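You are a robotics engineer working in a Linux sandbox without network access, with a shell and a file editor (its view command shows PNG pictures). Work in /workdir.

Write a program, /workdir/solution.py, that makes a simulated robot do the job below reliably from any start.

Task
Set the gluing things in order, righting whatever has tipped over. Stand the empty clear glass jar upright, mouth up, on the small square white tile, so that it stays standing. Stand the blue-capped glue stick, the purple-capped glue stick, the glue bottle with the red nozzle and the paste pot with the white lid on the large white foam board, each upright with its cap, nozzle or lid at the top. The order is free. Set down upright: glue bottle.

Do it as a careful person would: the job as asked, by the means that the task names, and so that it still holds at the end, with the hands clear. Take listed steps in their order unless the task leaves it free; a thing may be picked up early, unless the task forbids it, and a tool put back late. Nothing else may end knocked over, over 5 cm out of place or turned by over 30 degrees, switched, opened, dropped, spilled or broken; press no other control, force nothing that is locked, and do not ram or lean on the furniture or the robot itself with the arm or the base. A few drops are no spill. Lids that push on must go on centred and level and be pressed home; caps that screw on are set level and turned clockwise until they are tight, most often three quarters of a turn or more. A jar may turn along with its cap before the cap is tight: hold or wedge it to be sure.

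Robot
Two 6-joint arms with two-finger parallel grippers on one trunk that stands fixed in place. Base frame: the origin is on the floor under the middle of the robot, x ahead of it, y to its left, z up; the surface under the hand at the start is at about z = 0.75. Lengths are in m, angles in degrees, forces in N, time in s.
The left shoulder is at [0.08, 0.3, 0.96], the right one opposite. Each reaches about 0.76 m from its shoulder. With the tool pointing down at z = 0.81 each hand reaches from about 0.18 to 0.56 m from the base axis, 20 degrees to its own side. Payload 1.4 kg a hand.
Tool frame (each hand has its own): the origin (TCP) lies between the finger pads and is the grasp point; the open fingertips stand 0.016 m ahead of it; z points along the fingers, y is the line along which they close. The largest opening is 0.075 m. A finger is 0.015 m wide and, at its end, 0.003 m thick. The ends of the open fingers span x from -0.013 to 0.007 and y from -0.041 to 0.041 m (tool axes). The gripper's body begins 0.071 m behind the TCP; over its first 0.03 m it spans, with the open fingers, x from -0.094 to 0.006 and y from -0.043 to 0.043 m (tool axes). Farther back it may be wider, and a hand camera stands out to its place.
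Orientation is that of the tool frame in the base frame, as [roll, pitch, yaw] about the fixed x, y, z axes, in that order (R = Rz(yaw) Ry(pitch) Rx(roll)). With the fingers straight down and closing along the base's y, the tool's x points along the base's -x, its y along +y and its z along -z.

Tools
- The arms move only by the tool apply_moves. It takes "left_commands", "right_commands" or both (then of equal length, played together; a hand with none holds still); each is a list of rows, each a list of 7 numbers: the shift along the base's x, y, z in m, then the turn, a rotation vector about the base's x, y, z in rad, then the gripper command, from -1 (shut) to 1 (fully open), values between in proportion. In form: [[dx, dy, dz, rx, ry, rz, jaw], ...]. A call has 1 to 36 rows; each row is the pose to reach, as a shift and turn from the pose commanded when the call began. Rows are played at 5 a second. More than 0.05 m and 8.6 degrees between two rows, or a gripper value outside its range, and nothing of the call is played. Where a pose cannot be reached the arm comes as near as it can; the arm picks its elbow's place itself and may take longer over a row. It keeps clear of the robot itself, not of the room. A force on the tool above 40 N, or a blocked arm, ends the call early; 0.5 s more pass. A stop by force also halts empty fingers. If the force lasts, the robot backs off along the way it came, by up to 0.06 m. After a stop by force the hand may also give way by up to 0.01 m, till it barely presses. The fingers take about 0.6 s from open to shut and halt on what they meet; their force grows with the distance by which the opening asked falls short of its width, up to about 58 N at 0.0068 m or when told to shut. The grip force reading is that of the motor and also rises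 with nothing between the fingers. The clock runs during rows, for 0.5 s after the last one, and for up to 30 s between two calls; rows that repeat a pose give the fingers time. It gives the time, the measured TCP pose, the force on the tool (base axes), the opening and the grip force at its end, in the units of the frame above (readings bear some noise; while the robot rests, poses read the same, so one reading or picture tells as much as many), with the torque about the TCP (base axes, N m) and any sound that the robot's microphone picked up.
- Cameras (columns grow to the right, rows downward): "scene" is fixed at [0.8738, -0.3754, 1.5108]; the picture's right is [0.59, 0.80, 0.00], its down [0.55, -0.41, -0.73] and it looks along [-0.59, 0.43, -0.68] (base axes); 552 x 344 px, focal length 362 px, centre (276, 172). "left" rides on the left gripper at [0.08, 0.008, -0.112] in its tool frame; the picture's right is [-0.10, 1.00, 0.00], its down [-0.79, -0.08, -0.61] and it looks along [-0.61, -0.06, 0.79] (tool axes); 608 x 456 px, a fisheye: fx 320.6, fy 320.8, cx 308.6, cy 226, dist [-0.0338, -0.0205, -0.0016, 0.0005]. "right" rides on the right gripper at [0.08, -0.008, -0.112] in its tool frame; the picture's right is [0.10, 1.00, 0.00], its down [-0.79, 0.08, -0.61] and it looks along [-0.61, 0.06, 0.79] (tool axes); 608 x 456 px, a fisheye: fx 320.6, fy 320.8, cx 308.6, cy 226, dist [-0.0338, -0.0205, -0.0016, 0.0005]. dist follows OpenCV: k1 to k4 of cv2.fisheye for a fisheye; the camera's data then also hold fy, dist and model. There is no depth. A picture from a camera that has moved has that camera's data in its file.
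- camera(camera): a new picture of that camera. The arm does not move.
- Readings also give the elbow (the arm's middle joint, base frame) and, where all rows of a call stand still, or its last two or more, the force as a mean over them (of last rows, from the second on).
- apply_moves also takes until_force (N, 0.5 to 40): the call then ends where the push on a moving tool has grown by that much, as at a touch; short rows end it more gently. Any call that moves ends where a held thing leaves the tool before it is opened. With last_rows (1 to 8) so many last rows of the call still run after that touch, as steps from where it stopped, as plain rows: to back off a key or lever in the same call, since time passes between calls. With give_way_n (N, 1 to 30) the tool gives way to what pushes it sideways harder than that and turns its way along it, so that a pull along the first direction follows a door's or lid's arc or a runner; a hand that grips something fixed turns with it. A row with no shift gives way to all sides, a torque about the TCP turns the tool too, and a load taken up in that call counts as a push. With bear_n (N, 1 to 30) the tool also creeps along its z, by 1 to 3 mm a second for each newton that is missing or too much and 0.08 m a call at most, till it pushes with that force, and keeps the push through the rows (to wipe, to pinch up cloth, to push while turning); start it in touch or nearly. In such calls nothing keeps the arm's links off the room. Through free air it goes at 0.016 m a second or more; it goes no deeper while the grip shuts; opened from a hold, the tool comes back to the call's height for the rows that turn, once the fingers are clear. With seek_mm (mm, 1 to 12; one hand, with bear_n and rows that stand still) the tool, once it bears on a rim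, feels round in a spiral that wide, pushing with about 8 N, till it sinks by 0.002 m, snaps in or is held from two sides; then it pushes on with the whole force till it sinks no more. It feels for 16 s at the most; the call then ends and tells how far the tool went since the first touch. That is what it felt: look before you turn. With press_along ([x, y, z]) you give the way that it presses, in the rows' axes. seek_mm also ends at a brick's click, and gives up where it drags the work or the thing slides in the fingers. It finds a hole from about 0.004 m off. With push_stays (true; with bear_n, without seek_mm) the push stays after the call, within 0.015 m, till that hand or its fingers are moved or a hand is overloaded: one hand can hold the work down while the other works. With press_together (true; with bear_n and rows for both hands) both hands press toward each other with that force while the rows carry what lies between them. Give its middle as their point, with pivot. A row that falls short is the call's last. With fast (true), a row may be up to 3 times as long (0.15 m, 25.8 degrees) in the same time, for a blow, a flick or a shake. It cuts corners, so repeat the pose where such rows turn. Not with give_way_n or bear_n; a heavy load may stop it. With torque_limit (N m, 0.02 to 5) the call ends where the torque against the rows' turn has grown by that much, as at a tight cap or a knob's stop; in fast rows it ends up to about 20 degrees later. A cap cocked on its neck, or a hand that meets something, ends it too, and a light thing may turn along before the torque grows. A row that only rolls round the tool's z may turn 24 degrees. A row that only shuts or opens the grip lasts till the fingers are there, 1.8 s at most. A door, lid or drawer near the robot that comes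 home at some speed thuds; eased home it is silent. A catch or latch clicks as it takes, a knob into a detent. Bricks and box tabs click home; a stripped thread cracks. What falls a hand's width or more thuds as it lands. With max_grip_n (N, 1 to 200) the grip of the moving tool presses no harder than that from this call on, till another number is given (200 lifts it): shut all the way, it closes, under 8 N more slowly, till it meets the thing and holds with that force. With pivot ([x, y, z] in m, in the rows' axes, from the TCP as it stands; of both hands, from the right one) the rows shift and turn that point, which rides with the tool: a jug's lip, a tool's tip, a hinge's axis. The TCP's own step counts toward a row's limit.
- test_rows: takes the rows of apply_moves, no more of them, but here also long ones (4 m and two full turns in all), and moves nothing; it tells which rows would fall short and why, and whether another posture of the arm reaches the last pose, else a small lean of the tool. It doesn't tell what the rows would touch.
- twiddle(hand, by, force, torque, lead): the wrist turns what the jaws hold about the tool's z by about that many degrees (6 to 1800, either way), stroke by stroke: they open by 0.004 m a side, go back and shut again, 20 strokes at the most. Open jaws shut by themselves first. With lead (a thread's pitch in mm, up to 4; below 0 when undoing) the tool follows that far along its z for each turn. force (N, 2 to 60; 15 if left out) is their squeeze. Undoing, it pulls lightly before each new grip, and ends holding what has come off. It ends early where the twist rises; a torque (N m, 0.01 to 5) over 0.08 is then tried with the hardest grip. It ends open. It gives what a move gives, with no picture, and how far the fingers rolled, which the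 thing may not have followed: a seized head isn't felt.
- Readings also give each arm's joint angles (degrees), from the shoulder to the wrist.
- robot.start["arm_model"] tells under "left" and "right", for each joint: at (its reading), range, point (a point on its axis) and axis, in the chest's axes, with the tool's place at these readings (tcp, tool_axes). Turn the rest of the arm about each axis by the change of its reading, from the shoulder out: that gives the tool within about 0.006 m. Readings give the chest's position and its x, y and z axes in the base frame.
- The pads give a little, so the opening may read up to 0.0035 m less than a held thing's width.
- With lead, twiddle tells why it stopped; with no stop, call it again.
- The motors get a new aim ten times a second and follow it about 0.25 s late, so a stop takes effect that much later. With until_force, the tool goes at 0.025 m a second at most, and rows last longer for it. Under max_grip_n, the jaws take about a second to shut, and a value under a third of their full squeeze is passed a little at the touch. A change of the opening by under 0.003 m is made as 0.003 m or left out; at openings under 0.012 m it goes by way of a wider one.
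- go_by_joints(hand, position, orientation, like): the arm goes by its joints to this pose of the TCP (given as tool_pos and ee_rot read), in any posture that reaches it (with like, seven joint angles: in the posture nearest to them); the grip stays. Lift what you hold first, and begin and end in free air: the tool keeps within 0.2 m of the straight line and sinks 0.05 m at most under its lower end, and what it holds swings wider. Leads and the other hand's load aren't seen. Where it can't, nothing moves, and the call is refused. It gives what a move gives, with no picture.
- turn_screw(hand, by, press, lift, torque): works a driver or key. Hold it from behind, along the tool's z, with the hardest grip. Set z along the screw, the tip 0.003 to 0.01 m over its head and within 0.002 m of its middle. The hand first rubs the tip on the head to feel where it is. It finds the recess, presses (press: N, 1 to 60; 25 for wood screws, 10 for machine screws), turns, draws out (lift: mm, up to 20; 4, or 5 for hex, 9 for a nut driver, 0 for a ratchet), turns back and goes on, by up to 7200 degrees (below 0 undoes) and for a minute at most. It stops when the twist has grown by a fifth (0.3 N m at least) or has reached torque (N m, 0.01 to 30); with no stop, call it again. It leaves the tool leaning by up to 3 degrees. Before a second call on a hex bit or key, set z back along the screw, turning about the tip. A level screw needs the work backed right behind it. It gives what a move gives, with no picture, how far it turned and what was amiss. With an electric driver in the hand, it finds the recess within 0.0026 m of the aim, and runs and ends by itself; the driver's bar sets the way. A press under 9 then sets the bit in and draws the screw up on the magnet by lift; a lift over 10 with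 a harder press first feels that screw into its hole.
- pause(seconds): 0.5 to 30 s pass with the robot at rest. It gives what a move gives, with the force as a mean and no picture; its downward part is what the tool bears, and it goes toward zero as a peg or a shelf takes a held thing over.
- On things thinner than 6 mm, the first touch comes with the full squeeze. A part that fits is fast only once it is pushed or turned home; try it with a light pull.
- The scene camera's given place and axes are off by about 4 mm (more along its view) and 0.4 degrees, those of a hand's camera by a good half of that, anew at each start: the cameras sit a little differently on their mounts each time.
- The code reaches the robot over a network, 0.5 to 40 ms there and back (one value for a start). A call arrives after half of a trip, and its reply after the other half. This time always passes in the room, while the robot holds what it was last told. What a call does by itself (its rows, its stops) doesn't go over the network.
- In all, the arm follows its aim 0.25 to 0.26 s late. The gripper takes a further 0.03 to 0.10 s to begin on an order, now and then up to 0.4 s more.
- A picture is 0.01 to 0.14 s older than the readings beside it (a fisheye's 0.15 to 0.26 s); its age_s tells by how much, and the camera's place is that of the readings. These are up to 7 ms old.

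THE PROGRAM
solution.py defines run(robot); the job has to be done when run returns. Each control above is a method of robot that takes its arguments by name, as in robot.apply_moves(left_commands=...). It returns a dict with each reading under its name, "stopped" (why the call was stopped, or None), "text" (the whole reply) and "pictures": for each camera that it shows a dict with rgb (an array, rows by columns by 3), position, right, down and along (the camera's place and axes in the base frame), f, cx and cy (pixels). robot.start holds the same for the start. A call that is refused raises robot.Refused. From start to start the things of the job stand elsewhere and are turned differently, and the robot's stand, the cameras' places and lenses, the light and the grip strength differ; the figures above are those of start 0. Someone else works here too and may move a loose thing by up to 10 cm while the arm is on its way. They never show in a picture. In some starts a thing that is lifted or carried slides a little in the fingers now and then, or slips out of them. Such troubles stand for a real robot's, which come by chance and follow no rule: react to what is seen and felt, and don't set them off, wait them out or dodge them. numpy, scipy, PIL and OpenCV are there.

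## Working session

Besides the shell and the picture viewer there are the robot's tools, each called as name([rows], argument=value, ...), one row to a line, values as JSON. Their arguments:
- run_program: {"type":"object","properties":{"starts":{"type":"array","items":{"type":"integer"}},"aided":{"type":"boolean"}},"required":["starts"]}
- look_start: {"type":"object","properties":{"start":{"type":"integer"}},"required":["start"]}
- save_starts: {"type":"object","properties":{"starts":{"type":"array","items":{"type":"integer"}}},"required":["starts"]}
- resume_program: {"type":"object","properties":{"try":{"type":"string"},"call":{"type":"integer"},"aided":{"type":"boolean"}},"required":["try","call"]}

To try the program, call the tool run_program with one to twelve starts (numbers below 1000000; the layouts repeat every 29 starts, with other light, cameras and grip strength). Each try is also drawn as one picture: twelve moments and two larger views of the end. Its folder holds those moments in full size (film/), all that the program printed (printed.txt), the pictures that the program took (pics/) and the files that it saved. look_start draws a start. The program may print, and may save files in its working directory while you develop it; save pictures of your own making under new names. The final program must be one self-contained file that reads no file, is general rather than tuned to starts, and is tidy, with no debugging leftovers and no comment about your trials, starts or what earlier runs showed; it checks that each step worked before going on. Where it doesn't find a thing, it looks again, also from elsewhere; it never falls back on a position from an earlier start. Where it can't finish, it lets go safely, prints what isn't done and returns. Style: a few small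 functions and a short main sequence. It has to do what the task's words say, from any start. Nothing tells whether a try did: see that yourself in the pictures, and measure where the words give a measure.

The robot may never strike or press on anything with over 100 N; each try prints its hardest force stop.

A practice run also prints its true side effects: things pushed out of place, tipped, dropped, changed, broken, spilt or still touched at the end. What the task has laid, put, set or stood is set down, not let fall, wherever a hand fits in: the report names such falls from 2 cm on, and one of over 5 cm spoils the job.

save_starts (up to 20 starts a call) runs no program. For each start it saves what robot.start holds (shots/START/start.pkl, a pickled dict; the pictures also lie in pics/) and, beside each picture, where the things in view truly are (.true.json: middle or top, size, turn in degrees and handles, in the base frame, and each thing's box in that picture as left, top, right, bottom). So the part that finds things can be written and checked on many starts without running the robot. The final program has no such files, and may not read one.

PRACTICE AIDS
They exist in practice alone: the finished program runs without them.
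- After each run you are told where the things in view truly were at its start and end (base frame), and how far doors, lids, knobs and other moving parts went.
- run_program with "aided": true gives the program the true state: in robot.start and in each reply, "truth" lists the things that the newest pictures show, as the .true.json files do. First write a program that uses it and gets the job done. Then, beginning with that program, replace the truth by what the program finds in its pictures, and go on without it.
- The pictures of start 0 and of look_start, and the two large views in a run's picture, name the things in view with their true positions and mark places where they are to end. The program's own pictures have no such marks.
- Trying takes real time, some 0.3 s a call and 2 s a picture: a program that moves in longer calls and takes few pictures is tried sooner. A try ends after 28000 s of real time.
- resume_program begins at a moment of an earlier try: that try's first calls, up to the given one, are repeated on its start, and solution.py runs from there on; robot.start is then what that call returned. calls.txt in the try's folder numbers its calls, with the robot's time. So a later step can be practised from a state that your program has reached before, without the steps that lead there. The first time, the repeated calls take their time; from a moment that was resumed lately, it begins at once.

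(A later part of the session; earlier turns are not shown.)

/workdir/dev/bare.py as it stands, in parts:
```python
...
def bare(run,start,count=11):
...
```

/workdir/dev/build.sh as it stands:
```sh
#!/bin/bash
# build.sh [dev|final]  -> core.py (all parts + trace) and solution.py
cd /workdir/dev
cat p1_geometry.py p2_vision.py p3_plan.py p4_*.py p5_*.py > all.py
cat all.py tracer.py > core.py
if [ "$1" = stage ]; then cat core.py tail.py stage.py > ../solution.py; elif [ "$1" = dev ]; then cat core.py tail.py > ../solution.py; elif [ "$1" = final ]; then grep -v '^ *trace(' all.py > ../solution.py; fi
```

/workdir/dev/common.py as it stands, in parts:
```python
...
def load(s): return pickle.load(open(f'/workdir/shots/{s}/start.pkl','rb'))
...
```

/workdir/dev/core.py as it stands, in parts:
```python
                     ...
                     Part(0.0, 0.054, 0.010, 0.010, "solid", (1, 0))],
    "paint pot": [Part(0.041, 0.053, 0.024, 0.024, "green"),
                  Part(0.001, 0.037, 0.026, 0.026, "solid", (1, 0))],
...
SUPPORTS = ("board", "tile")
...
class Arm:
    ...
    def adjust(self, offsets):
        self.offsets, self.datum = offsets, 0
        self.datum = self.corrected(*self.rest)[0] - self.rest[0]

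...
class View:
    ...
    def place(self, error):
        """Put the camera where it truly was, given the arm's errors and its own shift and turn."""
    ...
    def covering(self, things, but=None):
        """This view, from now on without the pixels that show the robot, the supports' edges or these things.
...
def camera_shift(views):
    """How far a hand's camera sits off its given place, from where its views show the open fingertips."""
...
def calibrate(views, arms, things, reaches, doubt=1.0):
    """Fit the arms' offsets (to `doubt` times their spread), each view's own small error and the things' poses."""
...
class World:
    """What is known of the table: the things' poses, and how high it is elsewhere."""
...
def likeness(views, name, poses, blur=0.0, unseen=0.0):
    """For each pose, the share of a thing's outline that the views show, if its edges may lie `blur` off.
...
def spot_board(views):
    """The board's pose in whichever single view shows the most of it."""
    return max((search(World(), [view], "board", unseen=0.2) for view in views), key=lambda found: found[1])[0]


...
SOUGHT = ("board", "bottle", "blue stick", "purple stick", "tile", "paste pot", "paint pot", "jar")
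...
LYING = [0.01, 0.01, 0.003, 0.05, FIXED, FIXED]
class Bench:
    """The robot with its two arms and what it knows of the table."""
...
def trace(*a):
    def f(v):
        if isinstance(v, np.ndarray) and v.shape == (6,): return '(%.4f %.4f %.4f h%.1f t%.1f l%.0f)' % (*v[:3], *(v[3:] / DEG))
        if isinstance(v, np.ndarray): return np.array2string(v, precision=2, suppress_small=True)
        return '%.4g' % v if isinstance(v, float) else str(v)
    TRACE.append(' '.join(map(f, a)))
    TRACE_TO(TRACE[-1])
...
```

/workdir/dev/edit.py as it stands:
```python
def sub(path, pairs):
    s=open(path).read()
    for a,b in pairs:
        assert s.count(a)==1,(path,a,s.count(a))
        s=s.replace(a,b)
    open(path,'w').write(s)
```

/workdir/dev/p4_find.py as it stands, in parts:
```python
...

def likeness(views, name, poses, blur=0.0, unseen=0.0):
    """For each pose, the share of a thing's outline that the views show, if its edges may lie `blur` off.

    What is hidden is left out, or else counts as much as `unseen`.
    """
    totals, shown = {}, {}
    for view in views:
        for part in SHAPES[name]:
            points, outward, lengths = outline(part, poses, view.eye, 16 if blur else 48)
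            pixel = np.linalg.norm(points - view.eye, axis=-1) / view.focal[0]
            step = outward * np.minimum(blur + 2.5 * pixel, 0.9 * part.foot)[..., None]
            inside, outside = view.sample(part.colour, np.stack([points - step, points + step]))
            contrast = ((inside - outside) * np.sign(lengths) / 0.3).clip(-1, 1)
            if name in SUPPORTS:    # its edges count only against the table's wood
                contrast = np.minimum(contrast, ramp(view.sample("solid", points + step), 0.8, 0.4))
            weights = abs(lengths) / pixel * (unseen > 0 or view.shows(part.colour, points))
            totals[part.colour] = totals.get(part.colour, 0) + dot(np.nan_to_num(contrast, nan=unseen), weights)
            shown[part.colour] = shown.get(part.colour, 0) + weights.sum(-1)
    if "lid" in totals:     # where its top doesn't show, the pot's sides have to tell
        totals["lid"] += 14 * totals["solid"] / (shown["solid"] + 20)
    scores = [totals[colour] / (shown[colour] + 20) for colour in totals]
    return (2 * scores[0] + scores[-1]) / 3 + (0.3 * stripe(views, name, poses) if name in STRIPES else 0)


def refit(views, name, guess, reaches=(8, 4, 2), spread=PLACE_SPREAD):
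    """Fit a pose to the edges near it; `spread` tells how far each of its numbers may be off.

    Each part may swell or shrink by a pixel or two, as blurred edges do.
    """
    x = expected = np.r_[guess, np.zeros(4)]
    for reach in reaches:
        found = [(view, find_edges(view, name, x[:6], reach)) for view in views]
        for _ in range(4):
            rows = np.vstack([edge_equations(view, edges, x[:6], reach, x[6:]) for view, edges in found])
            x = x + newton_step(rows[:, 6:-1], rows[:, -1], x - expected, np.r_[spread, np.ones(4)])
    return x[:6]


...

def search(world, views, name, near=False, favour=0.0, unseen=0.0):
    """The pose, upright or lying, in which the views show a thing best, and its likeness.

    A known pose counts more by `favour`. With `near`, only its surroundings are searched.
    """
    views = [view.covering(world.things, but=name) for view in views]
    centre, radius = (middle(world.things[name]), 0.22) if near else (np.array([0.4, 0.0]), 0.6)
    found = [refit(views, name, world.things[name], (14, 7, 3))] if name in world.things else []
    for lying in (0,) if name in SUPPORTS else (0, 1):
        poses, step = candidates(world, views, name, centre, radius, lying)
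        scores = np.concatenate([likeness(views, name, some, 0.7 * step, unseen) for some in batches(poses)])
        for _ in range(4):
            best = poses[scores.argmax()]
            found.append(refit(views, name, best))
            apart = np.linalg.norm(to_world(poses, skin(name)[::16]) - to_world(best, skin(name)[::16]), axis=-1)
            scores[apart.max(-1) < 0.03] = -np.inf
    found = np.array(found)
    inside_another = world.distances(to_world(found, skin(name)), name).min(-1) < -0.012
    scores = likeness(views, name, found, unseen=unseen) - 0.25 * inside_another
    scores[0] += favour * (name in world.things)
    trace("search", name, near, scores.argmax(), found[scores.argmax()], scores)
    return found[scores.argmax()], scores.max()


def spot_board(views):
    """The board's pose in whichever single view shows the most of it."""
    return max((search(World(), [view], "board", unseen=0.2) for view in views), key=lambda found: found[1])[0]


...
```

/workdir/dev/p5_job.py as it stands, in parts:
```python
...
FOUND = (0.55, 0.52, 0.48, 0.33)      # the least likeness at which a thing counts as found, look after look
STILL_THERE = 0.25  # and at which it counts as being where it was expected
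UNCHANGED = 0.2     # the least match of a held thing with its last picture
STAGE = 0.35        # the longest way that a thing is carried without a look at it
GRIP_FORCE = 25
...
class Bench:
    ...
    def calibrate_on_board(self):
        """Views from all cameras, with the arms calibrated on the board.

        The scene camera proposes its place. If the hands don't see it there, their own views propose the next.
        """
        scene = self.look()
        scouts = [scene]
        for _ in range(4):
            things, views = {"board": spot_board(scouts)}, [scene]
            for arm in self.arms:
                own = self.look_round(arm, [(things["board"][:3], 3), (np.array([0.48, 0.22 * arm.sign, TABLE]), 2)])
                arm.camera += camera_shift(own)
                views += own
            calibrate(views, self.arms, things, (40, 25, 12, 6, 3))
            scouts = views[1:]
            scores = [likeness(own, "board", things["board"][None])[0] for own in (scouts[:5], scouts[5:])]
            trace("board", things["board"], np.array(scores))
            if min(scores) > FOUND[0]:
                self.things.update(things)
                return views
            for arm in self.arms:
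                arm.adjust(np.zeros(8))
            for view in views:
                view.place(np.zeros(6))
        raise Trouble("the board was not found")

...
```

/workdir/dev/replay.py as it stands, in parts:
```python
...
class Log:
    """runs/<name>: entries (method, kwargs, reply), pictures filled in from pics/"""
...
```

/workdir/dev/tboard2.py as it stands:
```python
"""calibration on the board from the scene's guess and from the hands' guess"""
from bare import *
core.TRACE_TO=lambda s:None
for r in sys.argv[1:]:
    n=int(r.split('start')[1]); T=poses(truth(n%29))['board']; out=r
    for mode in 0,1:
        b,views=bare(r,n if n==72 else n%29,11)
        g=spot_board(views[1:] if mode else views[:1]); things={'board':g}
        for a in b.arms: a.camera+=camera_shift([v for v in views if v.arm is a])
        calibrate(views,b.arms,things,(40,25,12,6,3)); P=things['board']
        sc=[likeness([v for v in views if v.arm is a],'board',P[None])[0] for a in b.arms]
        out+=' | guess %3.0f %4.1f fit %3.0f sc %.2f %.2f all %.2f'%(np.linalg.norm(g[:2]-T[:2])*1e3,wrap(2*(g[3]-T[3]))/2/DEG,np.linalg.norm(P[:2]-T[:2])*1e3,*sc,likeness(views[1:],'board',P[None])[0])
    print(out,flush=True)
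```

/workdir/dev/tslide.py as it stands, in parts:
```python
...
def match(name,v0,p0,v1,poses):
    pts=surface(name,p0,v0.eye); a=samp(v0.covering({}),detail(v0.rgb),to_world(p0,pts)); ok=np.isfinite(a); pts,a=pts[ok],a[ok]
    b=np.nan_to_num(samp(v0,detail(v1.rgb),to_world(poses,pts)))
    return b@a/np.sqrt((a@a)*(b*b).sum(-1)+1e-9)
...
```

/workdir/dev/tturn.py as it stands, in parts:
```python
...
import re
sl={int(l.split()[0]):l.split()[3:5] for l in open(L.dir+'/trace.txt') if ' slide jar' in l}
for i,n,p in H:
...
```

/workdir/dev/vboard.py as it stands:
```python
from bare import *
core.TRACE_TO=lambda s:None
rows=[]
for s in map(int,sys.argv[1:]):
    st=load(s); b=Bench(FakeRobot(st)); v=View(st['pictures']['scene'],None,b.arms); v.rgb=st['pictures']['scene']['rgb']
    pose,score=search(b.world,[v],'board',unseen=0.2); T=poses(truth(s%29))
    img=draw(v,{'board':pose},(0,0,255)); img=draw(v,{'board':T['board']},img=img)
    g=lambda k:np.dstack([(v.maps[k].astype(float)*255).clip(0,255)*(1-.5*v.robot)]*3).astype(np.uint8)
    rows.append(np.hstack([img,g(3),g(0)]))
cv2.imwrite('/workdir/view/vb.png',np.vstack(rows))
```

```bash
cd /workdir/dev && PYTHONPATH=. python - <<'E'
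from edit import sub
sub('p5_job.py',[('''            scores = [likeness(own, "board", things["board"][None])[0] for own in (scouts[:5], scouts[5:])]
            trace("board", things["board"], np.array(scores))
            if min(scores) > FOUND[0]:
''','''            if likeness(scouts, "board", things["board"][None])[0] > CALIBRATED:
'''),
('''STILL_THERE = 0.25  # and at which it counts as being where it was expected
''','''STILL_THERE = 0.25  # and at which it counts as being where it was expected
CALIBRATED = 0.7    # the least likeness of the board in the hands' views once the arms are calibrated
''')])
E
./build.sh; cat > t13.py <<'E'
from bare import *
core.TRACE_TO=lambda s:None
b,views=bare('025_start72',72,11)
things={'board':np.array([0.2148,-0.3822,0.75,0,0,0])}
for a in b.arms: a.camera+=camera_shift([v for v in views if v.arm is a])
calibrate(views,b.arms,things,(40,25,12,6,3)); print('false',likeness(views[1:],'board',things['board'][None]))
for a in b.arms: a.adjust(np.zeros(8))
for v in views: v.place(np.zeros(6))
print(spot_board(views[1:]).round(3))
E
python t13.py; cat tconf3.py | head -40; cat tgroups.py
```

```text
false [0.12863894]
[ 0.358 -0.111  0.75   0.09  -0.    -0.   ]
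import pickle,sys,numpy as np
np.set_printoptions(precision=2,suppress=True,linewidth=220)
R={}
for f in sys.argv[1:]:
    for k,v in pickle.load(open(f,'rb')).items(): R.setdefault((k[0].replace('blue ','').replace('purple ',''),k[1]),[]).extend(v)
for k,r in sorted(R.items()):
    s=np.array([x[0] for x in r]); f=np.array([x[1] for x in r]); print(k,len(r),'min',s.min(0),'p15',np.percentile(s,15,axis=0),'| false med',np.median(f,0),'p90',np.percentile(f,90,axis=0),r[s[:,2].argmin()][2])
"""search in logged view sets: score, error (mm, deg) and the next best scores"""
from groups import *
seen=set(); names=sys.argv[3].split(',') if len(sys.argv)>3 else JOBS
for L,b,g,T in groups(sys.argv[1],int(sys.argv[2])):
    for n in names:
        key=(n,tuple(np.round(T[n][:2],2)))
        if key in seen or not any(np.isfinite(v.covering({}).sample('solid',middle(T[n])[None])).all() for v in g if v.arm): continue
        seen.add(key); keep=b.things[n]
        if g[0].i<10: b.things.pop(n,None)
        else: b.things[n]=np.r_[middle(keep)[:2]+[.05,.03],TABLE,0,0,0]
        TRACE.clear(); p,s=search(b.world,g,n,g[0].i>10,0); sc=np.array(TRACE[-1].split('[')[1].strip(']').split(),float)
        TRACE.append('-'); q=right_way_round(g,n,p); ev=TRACE[-1]; b.things[n]=keep
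        print(sys.argv[1][4:],g[0].i,len(g),n.ljust(13),'up ' if is_upright(T[n]) else 'LIE','on' if b.world.floor(middle(T[n]))>TABLE else '  ','|','%s %.2f err %3.0f %3.0f'%('up ' if is_upright(p) else 'LIE',s,*err(n,p,T[n])),np.sort(sc)[::-1][1:4],ev,d(p),flush=True)
```

```bash
cd /workdir/dev && cat > tsupp2.py <<'E'
"""support scores, new against old likeness, in every logged hand view near a support (sight lines of the trace)"""
from replay import *
import replay,importlib.util,re
core.TRACE_TO=lambda s:None
src=open('old/ctx11/p4_find.py').read(); src=src[src.index('def likeness'):src.index('def refit')].replace('def likeness','def old_likeness'); exec(src,core.__dict__)
run=sys.argv[1]; L=Log(run); lines=open(L.dir+'/trace.txt').read().split('\n')
want={}
for l in lines:
    m=re.match(r'(\d+) sight (board|tile) \((.*?)\) \((.*?)\) (\S+)',l)
    if m: want[int(m[1])]=(m[2],float(m[5]))
replay.WANT=lambda i:i in want
class R: start=load(L.n%29)
b=Bench(R); views=L.views(b); sv=views[:11]
things={'board':spot_board(sv[:1])}
for a in b.arms: a.camera+=camera_shift([v for v in sv if v.arm is a])
calibrate(sv,b.arms,things,(40,25,12,6,3)); b.things.update(things); out=run+' '
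for n in SOUGHT[1:]:
    p,s=search(b.world,sv,n); b.things[n]=p
    if n=='tile': out+='tile %.2f old %.2f err %.0f |'%(s,core.old_likeness([v.covering(b.things,but=n) for v in sv],n,p[None])[0],1e3*np.linalg.norm(p[:2]-L.truth0[n][:2]))
for v in views[11:]:
    v.place(np.zeros(6)); n,s=want[v.i]; v.covering({k:b.things[k] for k in ('board','tile','paint pot')},but=n)
    p=refit([v],n,b.things[n],(14,7,3),LYING)
    out+=' %s %.2f/%.2f'%(n[0],likeness([v],n,p[None],0.002,0.35)[0],core.old_likeness([v],n,p[None],0.002,0.35)[0])
print(out,flush=True)
E
L=$(ls ../runs | grep -E '^02[14]_'); echo "$L" | timeout 570 xargs -P2 -n1 python tsupp2.py 2>&1 | cut -c1-220
```

```text
021_start42 tile 0.75 old 0.94 err 2 | b 0.59/0.59 b 0.57/0.57 b 0.65/0.75 b 0.35/0.48 t 0.71/0.71
021_start43 tile 0.81 old 0.92 err 2 | b 0.81/0.81 b 0.60/0.60 b 0.70/0.70 b 0.41/0.41 t 0.69/0.69
021_start44 tile 0.97 old 0.98 err 1 | b 0.74/0.76 b 0.58/0.62 b 0.74/0.78 b 0.39/0.43 t 0.65/0.74
021_start45 tile 0.94 old 0.98 err 2 | b 0.59/0.59 b 0.46/0.46 b 0.76/0.82 b 0.33/0.38 t 0.70/0.70
021_start46 tile 0.97 old 0.98 err 2 | b 0.54/0.59 b 0.50/0.59 b 0.56/0.58 b 0.49/0.49 t 0.70/0.70
021_start47 tile 0.86 old 0.98 err 1 | b 0.59/0.59 b 0.58/0.58 b 0.77/0.86 b 0.38/0.40 t 0.64/0.80
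021_start48 tile 0.95 old 0.97 err 1 | b 0.67/0.71 b 0.61/0.61 b 0.76/0.79 b 0.42/0.42 t 0.73/0.73
021_start49 tile 0.80 old 0.89 err 2 | b 0.65/0.65 b 0.63/0.63 b 0.58/0.58 b 0.42/0.42 t 0.72/0.72
024_start50 tile 0.82 old 0.96 err 2 | b 0.63/0.63 b 0.56/0.60 b 0.49/0.53 t 0.80/0.80 b 0.54/0.62
024_start52 tile 0.88 old 0.94 err 0 | b 0.58/0.63 b 0.58/0.58 b 0.76/0.76 b 0.54/0.57 t 0.69/0.95
024_start57 tile 0.83 old 0.87 err 3 | b 0.58/0.63 b 0.52/0.54 b 0.35/0.43 b 0.63/0.66 t 0.75/0.75
024_start58 tile 0.96 old 0.97 err 1 | b 0.65/0.65 b 0.59/0.59 b 0.57/0.63 b 0.29/0.34 t 0.43/0.86
024_start59 tile 0.82 old 0.93 err 3 | b 0.63/0.64 b 0.57/0.58 b 0.65/0.70 b 0.34/0.34 t 0.80/0.80
024_start60 tile 0.74 old 0.92 err 2 | b 0.47/0.54 b 0.57/0.57 b 0.60/0.69 b 0.35/0.35 t 0.72/0.72 t 0.46/0.69
024_start61 tile 0.71 old 0.93 err 1 | b 0.69/0.73 b 0.64/0.69 b 0.61/0.64 b 0.26/0.40 t 0.71/0.74
024_start62 tile 0.77 old 0.81 err 3 | b 0.59/0.69 b 0.58/0.58 b 0.61/0.66 b 0.27/0.27 t 0.77/0.77
```

```bash
cd /workdir/dev && PYTHONPATH=. python - <<'E'
from edit import sub
sub('p4_find.py',[("def likeness(views, name, poses, blur=0.0, unseen=0.0):","def likeness(views, name, poses, blur=0.0, unseen=0.0, on_wood=False):"),
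("    What is hidden is left out, or else counts as much as `unseen`.\n","    What is hidden is left out, or else counts as much as `unseen`. With `on_wood`, only edges against wood count.\n"),
("            if name in SUPPORTS:    # its edges count only against the table's wood\n","            if on_wood:\n"),
("near=False, favour=0.0, unseen=0.0):","near=False, favour=0.0, **scoring):"),
("0.7 * step, unseen) for","0.7 * step, **scoring) for"),
("found, unseen=unseen) - 0.25","found, **scoring) - 0.25"),
('''    return max((search(World(), [view], "board", unseen=0.2) for view in views), key=lambda found: found[1])[0]
''','''    found, scores = zip(*(search(World(), [view], "board", unseen=0.2, on_wood=True) for view in views))
    return found[np.argmax(scores)]
''')])
E
./build.sh; sed -i "s/unseen=0.2)/unseen=0.2,on_wood=True)/" tboard.py vboard.py; python t13.py; (python tboard.py shots > /tmp/a.txt 2>&1 & python tboard.py runs > /tmp/b.txt 2>&1; wait); tail -qn1 /tmp/a.txt /tmp/b.txt | cut -c1-150; python tboard2.py 025_start72 020_start38 024_start60; diff <(cat old/ctx11/p4_find.py old/ctx11/p5_job.py) <(cat p4_find.py p5_job.py)
```

```text
false [0.17433484]
[ 0.358 -0.111  0.75   0.09  -0.    -0.   ]
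121 bad 1 score pct [0.52 0.65 0.81]
92 bad 0 score pct [0.71 0.72 0.9 ]
025_start72 | guess  16 -0.5 fit   1 sc 0.98 0.95 all 0.97 | guess  12  4.4 fit   1 sc 0.98 0.95 all 0.97
020_start38 | guess  13 -0.1 fit   1 sc 0.85 0.98 all 0.94 | guess   9  0.2 fit   1 sc 0.85 0.98 all 0.94
024_start60 | guess   4 -0.2 fit   2 sc 0.95 0.97 all 0.96 | guess  10 -1.0 fit   2 sc 0.95 0.97 all 0.96
16c16
< def likeness(views, name, poses, blur=0.0, unseen=0.0):
---
> def likeness(views, name, poses, blur=0.0, unseen=0.0, on_wood=False):
19c19
<     What is hidden is left out, or else counts as much as `unseen`.
---
>     What is hidden is left out, or else counts as much as `unseen`. With `on_wood`, only edges against wood count.
28c28,30
<             contrast = np.nan_to_num(((inside - outside) * np.sign(lengths) / 0.3).clip(-1, 1), nan=unseen)
---
>             contrast = ((inside - outside) * np.sign(lengths) / 0.3).clip(-1, 1)
>             if on_wood:
>                 contrast = np.minimum(contrast, ramp(view.sample("solid", points + step), 0.8, 0.4))
30c32
<             totals[part.colour] = totals.get(part.colour, 0) + dot(contrast, weights)
---
>             totals[part.colour] = totals.get(part.colour, 0) + dot(np.nan_to_num(contrast, nan=unseen), weights)
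128c130
< def search(world, views, name, near, favour):
---
> def search(world, views, name, near=False, favour=0.0, **scoring):
138c140
<         scores = np.concatenate([likeness(views, name, some, 0.7 * step) for some in batches(poses)])
---
>         scores = np.concatenate([likeness(views, name, some, 0.7 * step, **scoring) for some in batches(poses)])
146c148
<     scores = likeness(views, name, found) - 0.25 * inside_another
---
>     scores = likeness(views, name, found, **scoring) - 0.25 * inside_another
151a154,159
> def spot_board(views):
>     """The board's pose in whichever single view shows the most of it."""
>     found, scores = zip(*(search(World(), [view], "board", unseen=0.2, on_wood=True) for view in views))
>     return found[np.argmax(scores)]
> 
> 
168a177
> CALIBRATED = 0.7    # the least likeness of the board in the hands' views once the arms are calibrated
242a252,275
>     def calibrate_on_board(self):
>         """Views from all cameras, with the arms calibrated on the board.
> 
>         The scene camera proposes its place. If the hands don't see it there, their own views propose the next.
>         """
>         scene = self.look()
>         scouts = [scene]
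>         for _ in range(4):
>             things, views = {"board": spot_board(scouts)}, [scene]
>             for arm in self.arms:
>                 own = self.look_round(arm, [(things["board"][:3], 3), (np.array([0.48, 0.22 * arm.sign, TABLE]), 2)])
>                 arm.camera += camera_shift(own)
>                 views += own
>             calibrate(views, self.arms, things, (40, 25, 12, 6, 3))
>             scouts = views[1:]
>             if likeness(scouts, "board", things["board"][None])[0] > CALIBRATED:
>                 self.things.update(things)
>                 return views
>             for arm in self.arms:
>                 arm.adjust(np.zeros(8))
>             for view in views:
>                 view.place(np.zeros(6))
>         raise Trouble("the board was not found")
> 
248,256c281
<         views = [self.look()]
<         self.find("board", views)
<         if "board" not in self.things:
<             raise Trouble("the arms can't be calibrated without the board")
<         for arm in self.arms:
<             own = self.look_round(arm, [(self.things["board"][:3], 3), (np.array([0.48, 0.22 * arm.sign, TABLE]), 2)])
<             arm.camera += camera_shift(own)
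<             views += own
<         calibrate(views, self.arms, self.things, (40, 25, 12, 6, 3))
---
>         views = self.calibrate_on_board()
```

```bash
cd /workdir/dev && ./build.sh dev && cat >> ../solution.py <<'E'

_spot = spot_board
def spot_board(views):
    import os
    found = _spot(views)
    trace("spot", len(views), found)
    if len(views) == 1:
        return {'72': np.array([0.2148, -0.3822, 0.75, 0, 0, 0]), '80': np.array([0.2, 0.45, 0.75, 0, 0, 0])}.get(os.getcwd()[-2:], np.array([0.62, 0.5, 0.75, 0, 0, 0]))
    return found
E
```

```text
(no output)
```

run_program(starts=[72,80,81], aided=true)

```text
start 72: the program ran to its end; ended at 754 s after 367 calls; force stops 0; side effects: none; picture: runs/031_start72/film.png
truly, at the start (base frame, m): rinsing jar middle [0.541, 0.317, 0.782], turned -89.0 degrees; drip tile middle [0.431, 0.214, 0.753], turned -81.0 degrees; white glue bottle middle [0.502, 0.073, 0.837], turned 78.0 degrees; foam base board top [0.38, -0.104, 0.755], turned -90.0 degrees; glue stick middle [0.53, -0.144, 0.791], turned -90.0 degrees; glue stick middle [0.55, -0.054, 0.791], turned -90.0 degrees; paste pot middle [0.39, 0.096, 0.775], turned -90.0 degrees; glue stick cap middle [0.53, -0.144, 0.822], turned -90.0 degrees; paper swim ring middle [0.58, -0.335, 0.75], its own corners [[0.569, -0.324, 0.75], [0.569, -0.346, 0.75], [0.591, -0.346, 0.75], [0.591, -0.324, 0.75]], 100% lying open; paper swim ring middle [0.585, -0.265, 0.75], its own corners [[0.574, -0.254, 0.75], [0.574, -0.276, 0.75], [0.596, -0.276, 0.75], [0.596, -0.254, 0.75]], 100% lying open; foam base board middle [0.38, -0.104, 0.752], turned -90.0 degrees; blue glue stick knob middle [0.53, -0.144, 0.756], turned to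 -0.0 degrees (shut 0.0, open 720.0); paint pot lid middle [0.43, 0.316, 0.797], turned -90.0 degrees; wooden parasol stand middle [0.65, -0.295, 0.763], turned -90.0 degrees; paint pot middle [0.43, 0.316, 0.775], turned -90.0 degrees; glue stick cap middle [0.55, -0.054, 0.822], turned -90.0 degrees
truly, at the end (base frame, m): rinsing jar middle [0.431, 0.21, 0.8], turned -64.0 degrees; drip tile middle [0.431, 0.214, 0.753], turned -81.0 degrees; white glue bottle middle [0.383, -0.04, 0.842], turned 39.0 degrees; foam base board top [0.381, -0.104, 0.755], turned -90.0 degrees; glue stick middle [0.417, -0.178, 0.796], turned -91.0 degrees; glue stick middle [0.416, -0.106, 0.796], turned -61.0 degrees; paste pot middle [0.349, -0.115, 0.78], turned -119.0 degrees; paint pot lid middle [0.43, 0.316, 0.797], turned -90.0 degrees; paint pot middle [0.43, 0.316, 0.775], turned -90.0 degrees; glue stick cap middle [0.417, -0.178, 0.827], turned -91.0 degrees
truly, parts that move: blue glue stick knob turns from 0 (shut) to 720 (open) degrees: -0 at the start, -0 to 0.1 on the way, 0.1 at the end; purple glue stick knob turns from 0 (shut) to 720 (open) degrees: -0 at the start, -0 to 0.3 on the way, 0.2 at the end; black binder clip jaw turns from 0 (shut) to 38 (open) degrees: -0 at the start, -0 to -0 on the way, -0 at the end; black binder clip upper wire turns from 0 (shut) to 160 (open) degrees: -0 at the start, -0 to -0 on the way, -0 at the end
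All things stand in their places.

start 80: the program ran to its end; ended at 778 s after 369 calls; force stops 0; side effects: none; picture: runs/031_start80/film.png
truly, at the start (base frame, m): rinsing jar middle [0.541, 0.35, 0.782], turned -89.0 degrees; drip tile middle [0.341, 0.351, 0.753], turned -10.0 degrees; white glue bottle middle [0.488, 0.111, 0.837], turned 109.0 degrees; foam base board top [0.38, -0.071, 0.755], turned -90.0 degrees; glue stick middle [0.53, -0.111, 0.791], turned -90.0 degrees; glue stick middle [0.55, -0.021, 0.791], turned -90.0 degrees; paste pot middle [0.39, 0.129, 0.775], turned -90.0 degrees; paper swim ring middle [0.58, -0.285, 0.75], its own corners [[0.569, -0.274, 0.75], [0.569, -0.296, 0.75], [0.591, -0.296, 0.75], [0.591, -0.274, 0.75]], 100% lying open; glue stick cap middle [0.53, -0.111, 0.822], turned -90.0 degrees; paper swim ring middle [0.585, -0.215, 0.75], its own corners [[0.574, -0.204, 0.75], [0.574, -0.226, 0.75], [0.596, -0.226, 0.75], [0.596, -0.204, 0.75]], 100% lying open; blue glue stick knob middle [0.53, -0.111, 0.756], turned to -0.0 degrees (shut 0.0, open 720.0); foam base board middle [0.38, -0.071, 0.752], turned -90.0 degrees; paint pot lid middle [0.43, 0.349, 0.797], turned -90.0 degrees; wooden parasol stand middle [0.65, -0.245, 0.763], turned -90.0 degrees; paint pot middle [0.43, 0.349, 0.775], turned -90.0 degrees; glue stick cap middle [0.55, -0.021, 0.822], turned -90.0 degrees
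truly, at the end (base frame, m): rinsing jar middle [0.343, 0.353, 0.8], turned -17.0 degrees; drip tile middle [0.341, 0.351, 0.753], turned -10.0 degrees; white glue bottle middle [0.38, -0.003, 0.842], turned 38.0 degrees; foam base board top [0.381, -0.071, 0.755], turned -90.0 degrees; glue stick middle [0.416, -0.144, 0.796], turned -165.0 degrees; glue stick middle [0.416, -0.073, 0.796], turned -30.0 degrees; paste pot middle [0.347, -0.084, 0.78], turned -105.0 degrees; paint pot lid middle [0.43, 0.349, 0.797], turned -90.0 degrees; paint pot middle [0.43, 0.349, 0.775], turned -90.0 degrees
truly, parts that move: blue glue stick knob turns from 0 (shut) to 720 (open) degrees: -0 at the start, -0 to -0 on the way, -0 at the end; purple glue stick knob turns from 0 (shut) to 720 (open) degrees: -0 at the start, -0 to -0 on the way, 0 at the end; black binder clip jaw turns from 0 (shut) to 38 (open) degrees: -0 at the start, -0 to -0 on the way, -0 at the end; black binder clip upper wire turns from 0 (shut) to 160 (open) degrees: -0 at the start, -0 to -0 on the way, -0 at the end
All things stand in their places.

start 81: the program ran to its end; ended at 743 s after 351 calls; force stops 0; side effects: none; picture: runs/031_start81/film.png
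truly, at the start (base frame, m): rinsing jar middle [0.541, 0.381, 0.782], turned -89.0 degrees; drip tile middle [0.34, 0.397, 0.753], turned -66.0 degrees; white glue bottle middle [0.499, 0.106, 0.837], turned -85.0 degrees; foam base board top [0.38, -0.04, 0.755], turned -90.0 degrees; glue stick middle [0.53, -0.08, 0.791], turned -90.0 degrees; glue stick middle [0.55, 0.01, 0.791], turned -90.0 degrees; paste pot middle [0.39, 0.16, 0.775], turned -90.0 degrees; paper swim ring middle [0.58, -0.285, 0.75], its own corners [[0.569, -0.274, 0.75], [0.569, -0.296, 0.75], [0.591, -0.296, 0.75], [0.591, -0.274, 0.75]], 100% lying open; paper swim ring middle [0.585, -0.215, 0.75], its own corners [[0.574, -0.204, 0.75], [0.574, -0.226, 0.75], [0.596, -0.226, 0.75], [0.596, -0.204, 0.75]], 100% lying open; glue stick cap middle [0.53, -0.08, 0.822], turned -90.0 degrees; paint pot lid middle [0.43, 0.38, 0.797], turned -90.0 degrees; paint pot middle [0.43, 0.38, 0.775], turned -90.0 degrees; wooden parasol stand middle [0.65, -0.245, 0.763], turned -90.0 degrees; blue glue stick knob middle [0.53, -0.08, 0.756], turned to -0.0 degrees (shut 0.0, open 720.0); foam base board middle [0.38, -0.04, 0.752], turned -90.0 degrees; glue stick cap middle [0.55, 0.01, 0.822], turned -90.0 degrees
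truly, at the end (base frame, m): rinsing jar middle [0.341, 0.393, 0.8], turned -15.0 degrees; drip tile middle [0.34, 0.397, 0.753], turned -67.0 degrees; white glue bottle middle [0.381, 0.032, 0.842], turned -127.0 degrees; foam base board top [0.38, -0.04, 0.755], turned -90.0 degrees; glue stick middle [0.421, -0.114, 0.796], turned -120.0 degrees; glue stick middle [0.416, -0.042, 0.796], turned -30.0 degrees; paste pot middle [0.346, -0.052, 0.78], turned -75.0 degrees; paint pot lid middle [0.43, 0.38, 0.797], turned -90.0 degrees; paint pot middle [0.43, 0.38, 0.775], turned -90.0 degrees
truly, parts that move: blue glue stick knob turns from 0 (shut) to 720 (open) degrees: -0 at the start, -0 to -0 on the way, -0 at the end; black binder clip jaw turns from 0 (shut) to 38 (open) degrees: -0 at the start, -0 to -0 on the way, -0 at the end; black binder clip upper wire turns from 0 (shut) to 160 (open) degrees: -0 at the start, -0 to -0 on the way, -0 at the end; purple glue stick knob turns from 0 (shut) to 720 (open) degrees: -0 at the start, -0 to -0 on the way, -0 at the end; black binder clip lower wire turns from 0 (shut) to 160 (open) degrees: -0 at the start, -0 to -0 on the way, -0 at the end
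All things stand in their places.
```

```bash
cd /workdir && grep spot runs/031_start*/trace.txt; cd dev && ./build.sh final; cd ..; python - <<'E'
import cv2,glob,os,numpy as np
fs=sorted(glob.glob('/workdir/runs/025_start64/pics/*.png'),key=lambda f:int(os.path.basename(f).split('_')[0]))
print([os.path.basename(f)[:-4] for f in fs[-34:]])
fs=[f for f in fs[-34:] if 'scene' not in f]
fs=fs[-26:-6]
imgs=[cv2.imread(f) for f in fs]
for f,i in zip(fs,imgs): cv2.putText(i,os.path.basename(f),(10,30),0,1,(0,255,255),2)
im=np.vstack([np.hstack(imgs[i:i+5]) for i in range(0,20,5)])
cv2.imwrite('/workdir/view/s64.png',cv2.resize(im,None,fx=.6,fy=.6,interpolation=cv2.INTER_AREA))
E
```

```text
runs/031_start72/trace.txt:6 spot 1 (0.3947 -0.1106 0.7500 h-0.5 t-0.0 l-0)
runs/031_start72/trace.txt:46 spot 10 (0.3590 -0.1119 0.7500 h5.1 t-0.0 l-0)
runs/031_start80/trace.txt:6 spot 1 (0.3779 -0.0662 0.7500 h0.1 t-0.0 l0)
runs/031_start80/trace.txt:47 spot 10 (0.3736 -0.0742 0.7500 h0.2 t0.0 l-0)
runs/031_start81/trace.txt:6 spot 1 (0.3829 -0.0375 0.7500 h-0.3 t0.0 l-0)
runs/031_start81/trace.txt:32 spot 7 (0.3910 -0.0098 0.7500 h179.0 t0.0 l-0)
['301_left', '304_left', '309_right', '312_right', '318_left', '320_left', '323_left', '328_left', '331_left', '335_left', '340_left', '350_left', '357_right', '359_right', '363_right', '366_right', '369_right', '374_right', '378_right', '382_right', '387_right', '392_right', '403_right', '407_scene', '410_left', '414_left', '420_left', '424_scene', '427_left', '431_left', '436_left', '442_right', '446_right', '452_right']
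```

View /workdir/view/s64.png

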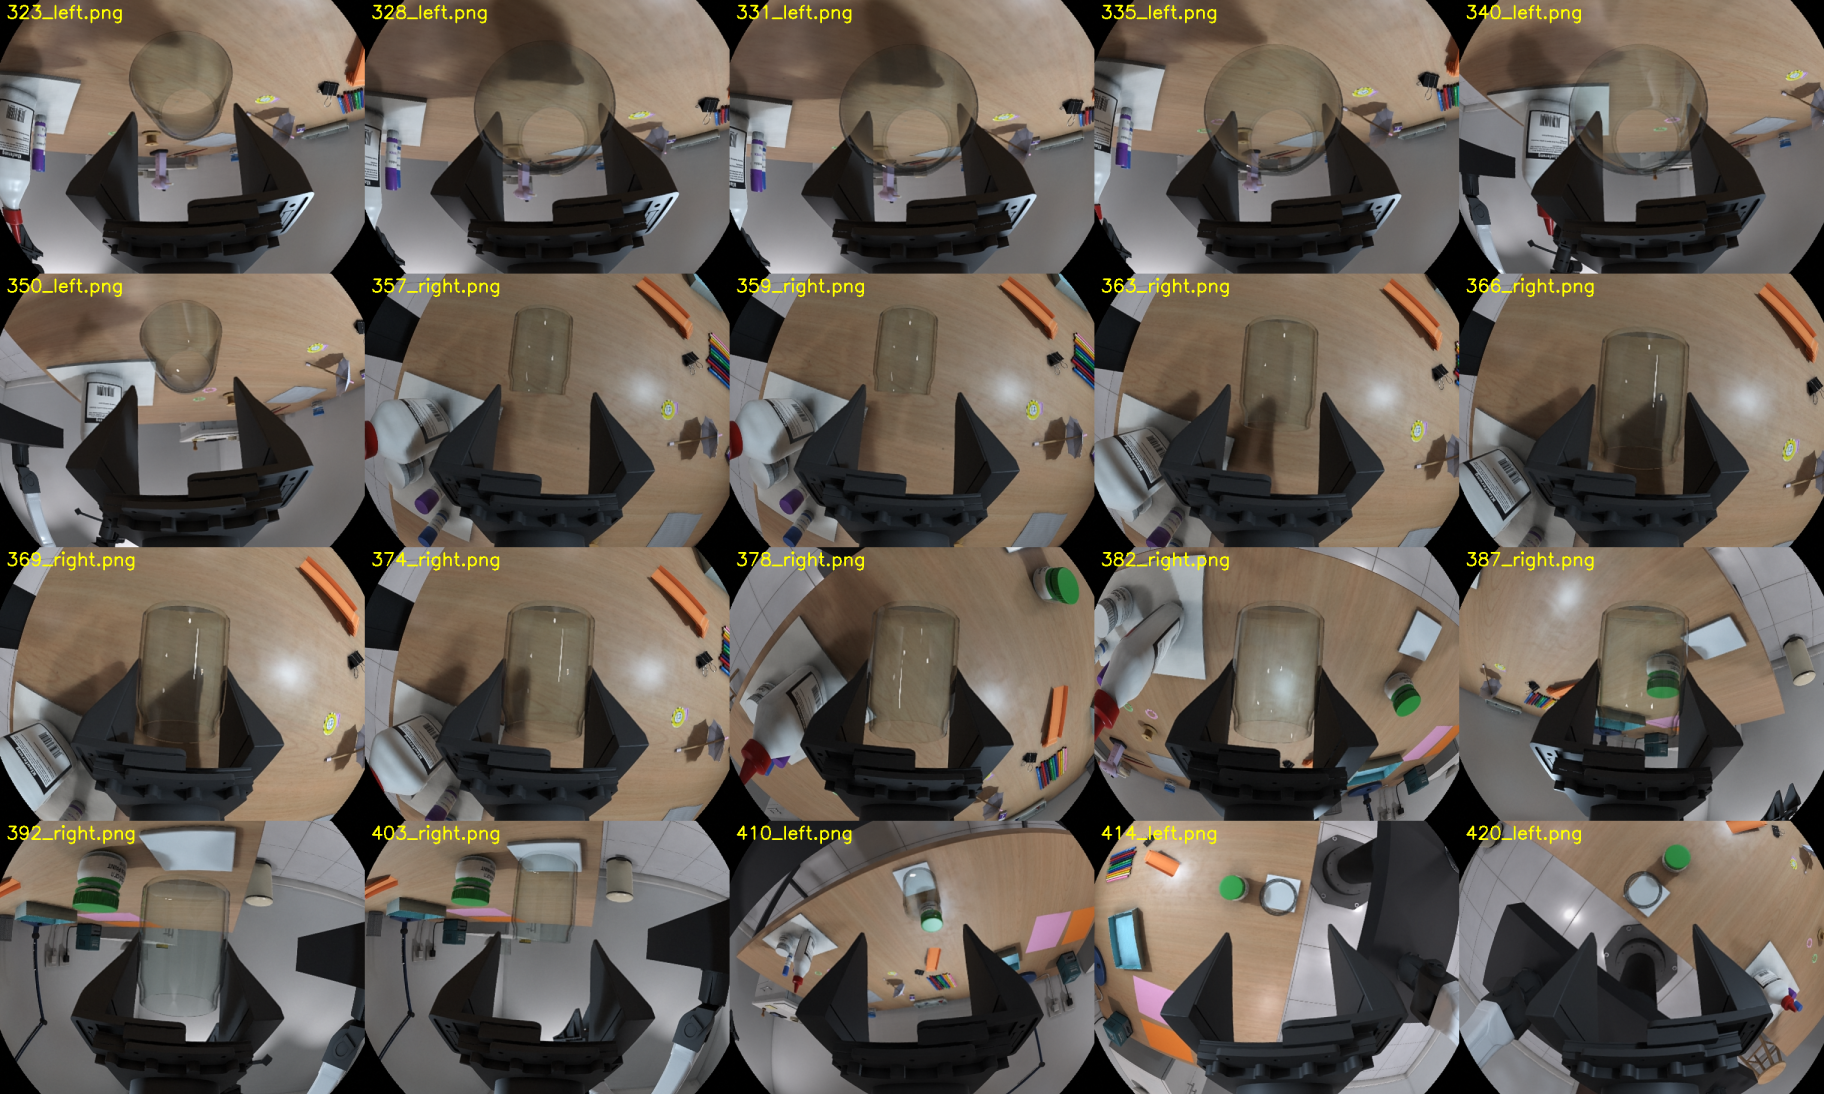

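```bash
cd /workdir/dev && ./build.sh final && cp ../solution.py old/final_032.py && cd .. && awk 'length>125' solution.py | head; grep -c 'trace' solution.py; md5sum solution.py; python - <<'E'
import ast,re
src=open('/workdir/solution.py').read(); t=ast.parse(src)
names=[n.name for n in ast.walk(t) if isinstance(n,(ast.FunctionDef,ast.ClassDef))]+[x.id for n in t.body if isinstance(n,ast.Assign) for y in n.targets for x in ast.walk(y) if isinstance(x,ast.Name)]
print('unused:',[n for n in names if len(re.findall(r'\b'+n+r'\b',src))<2])
E
```

```text
0
7bbf77ebfed2ef8819060e969183708b  solution.py
unused: ['run']
```

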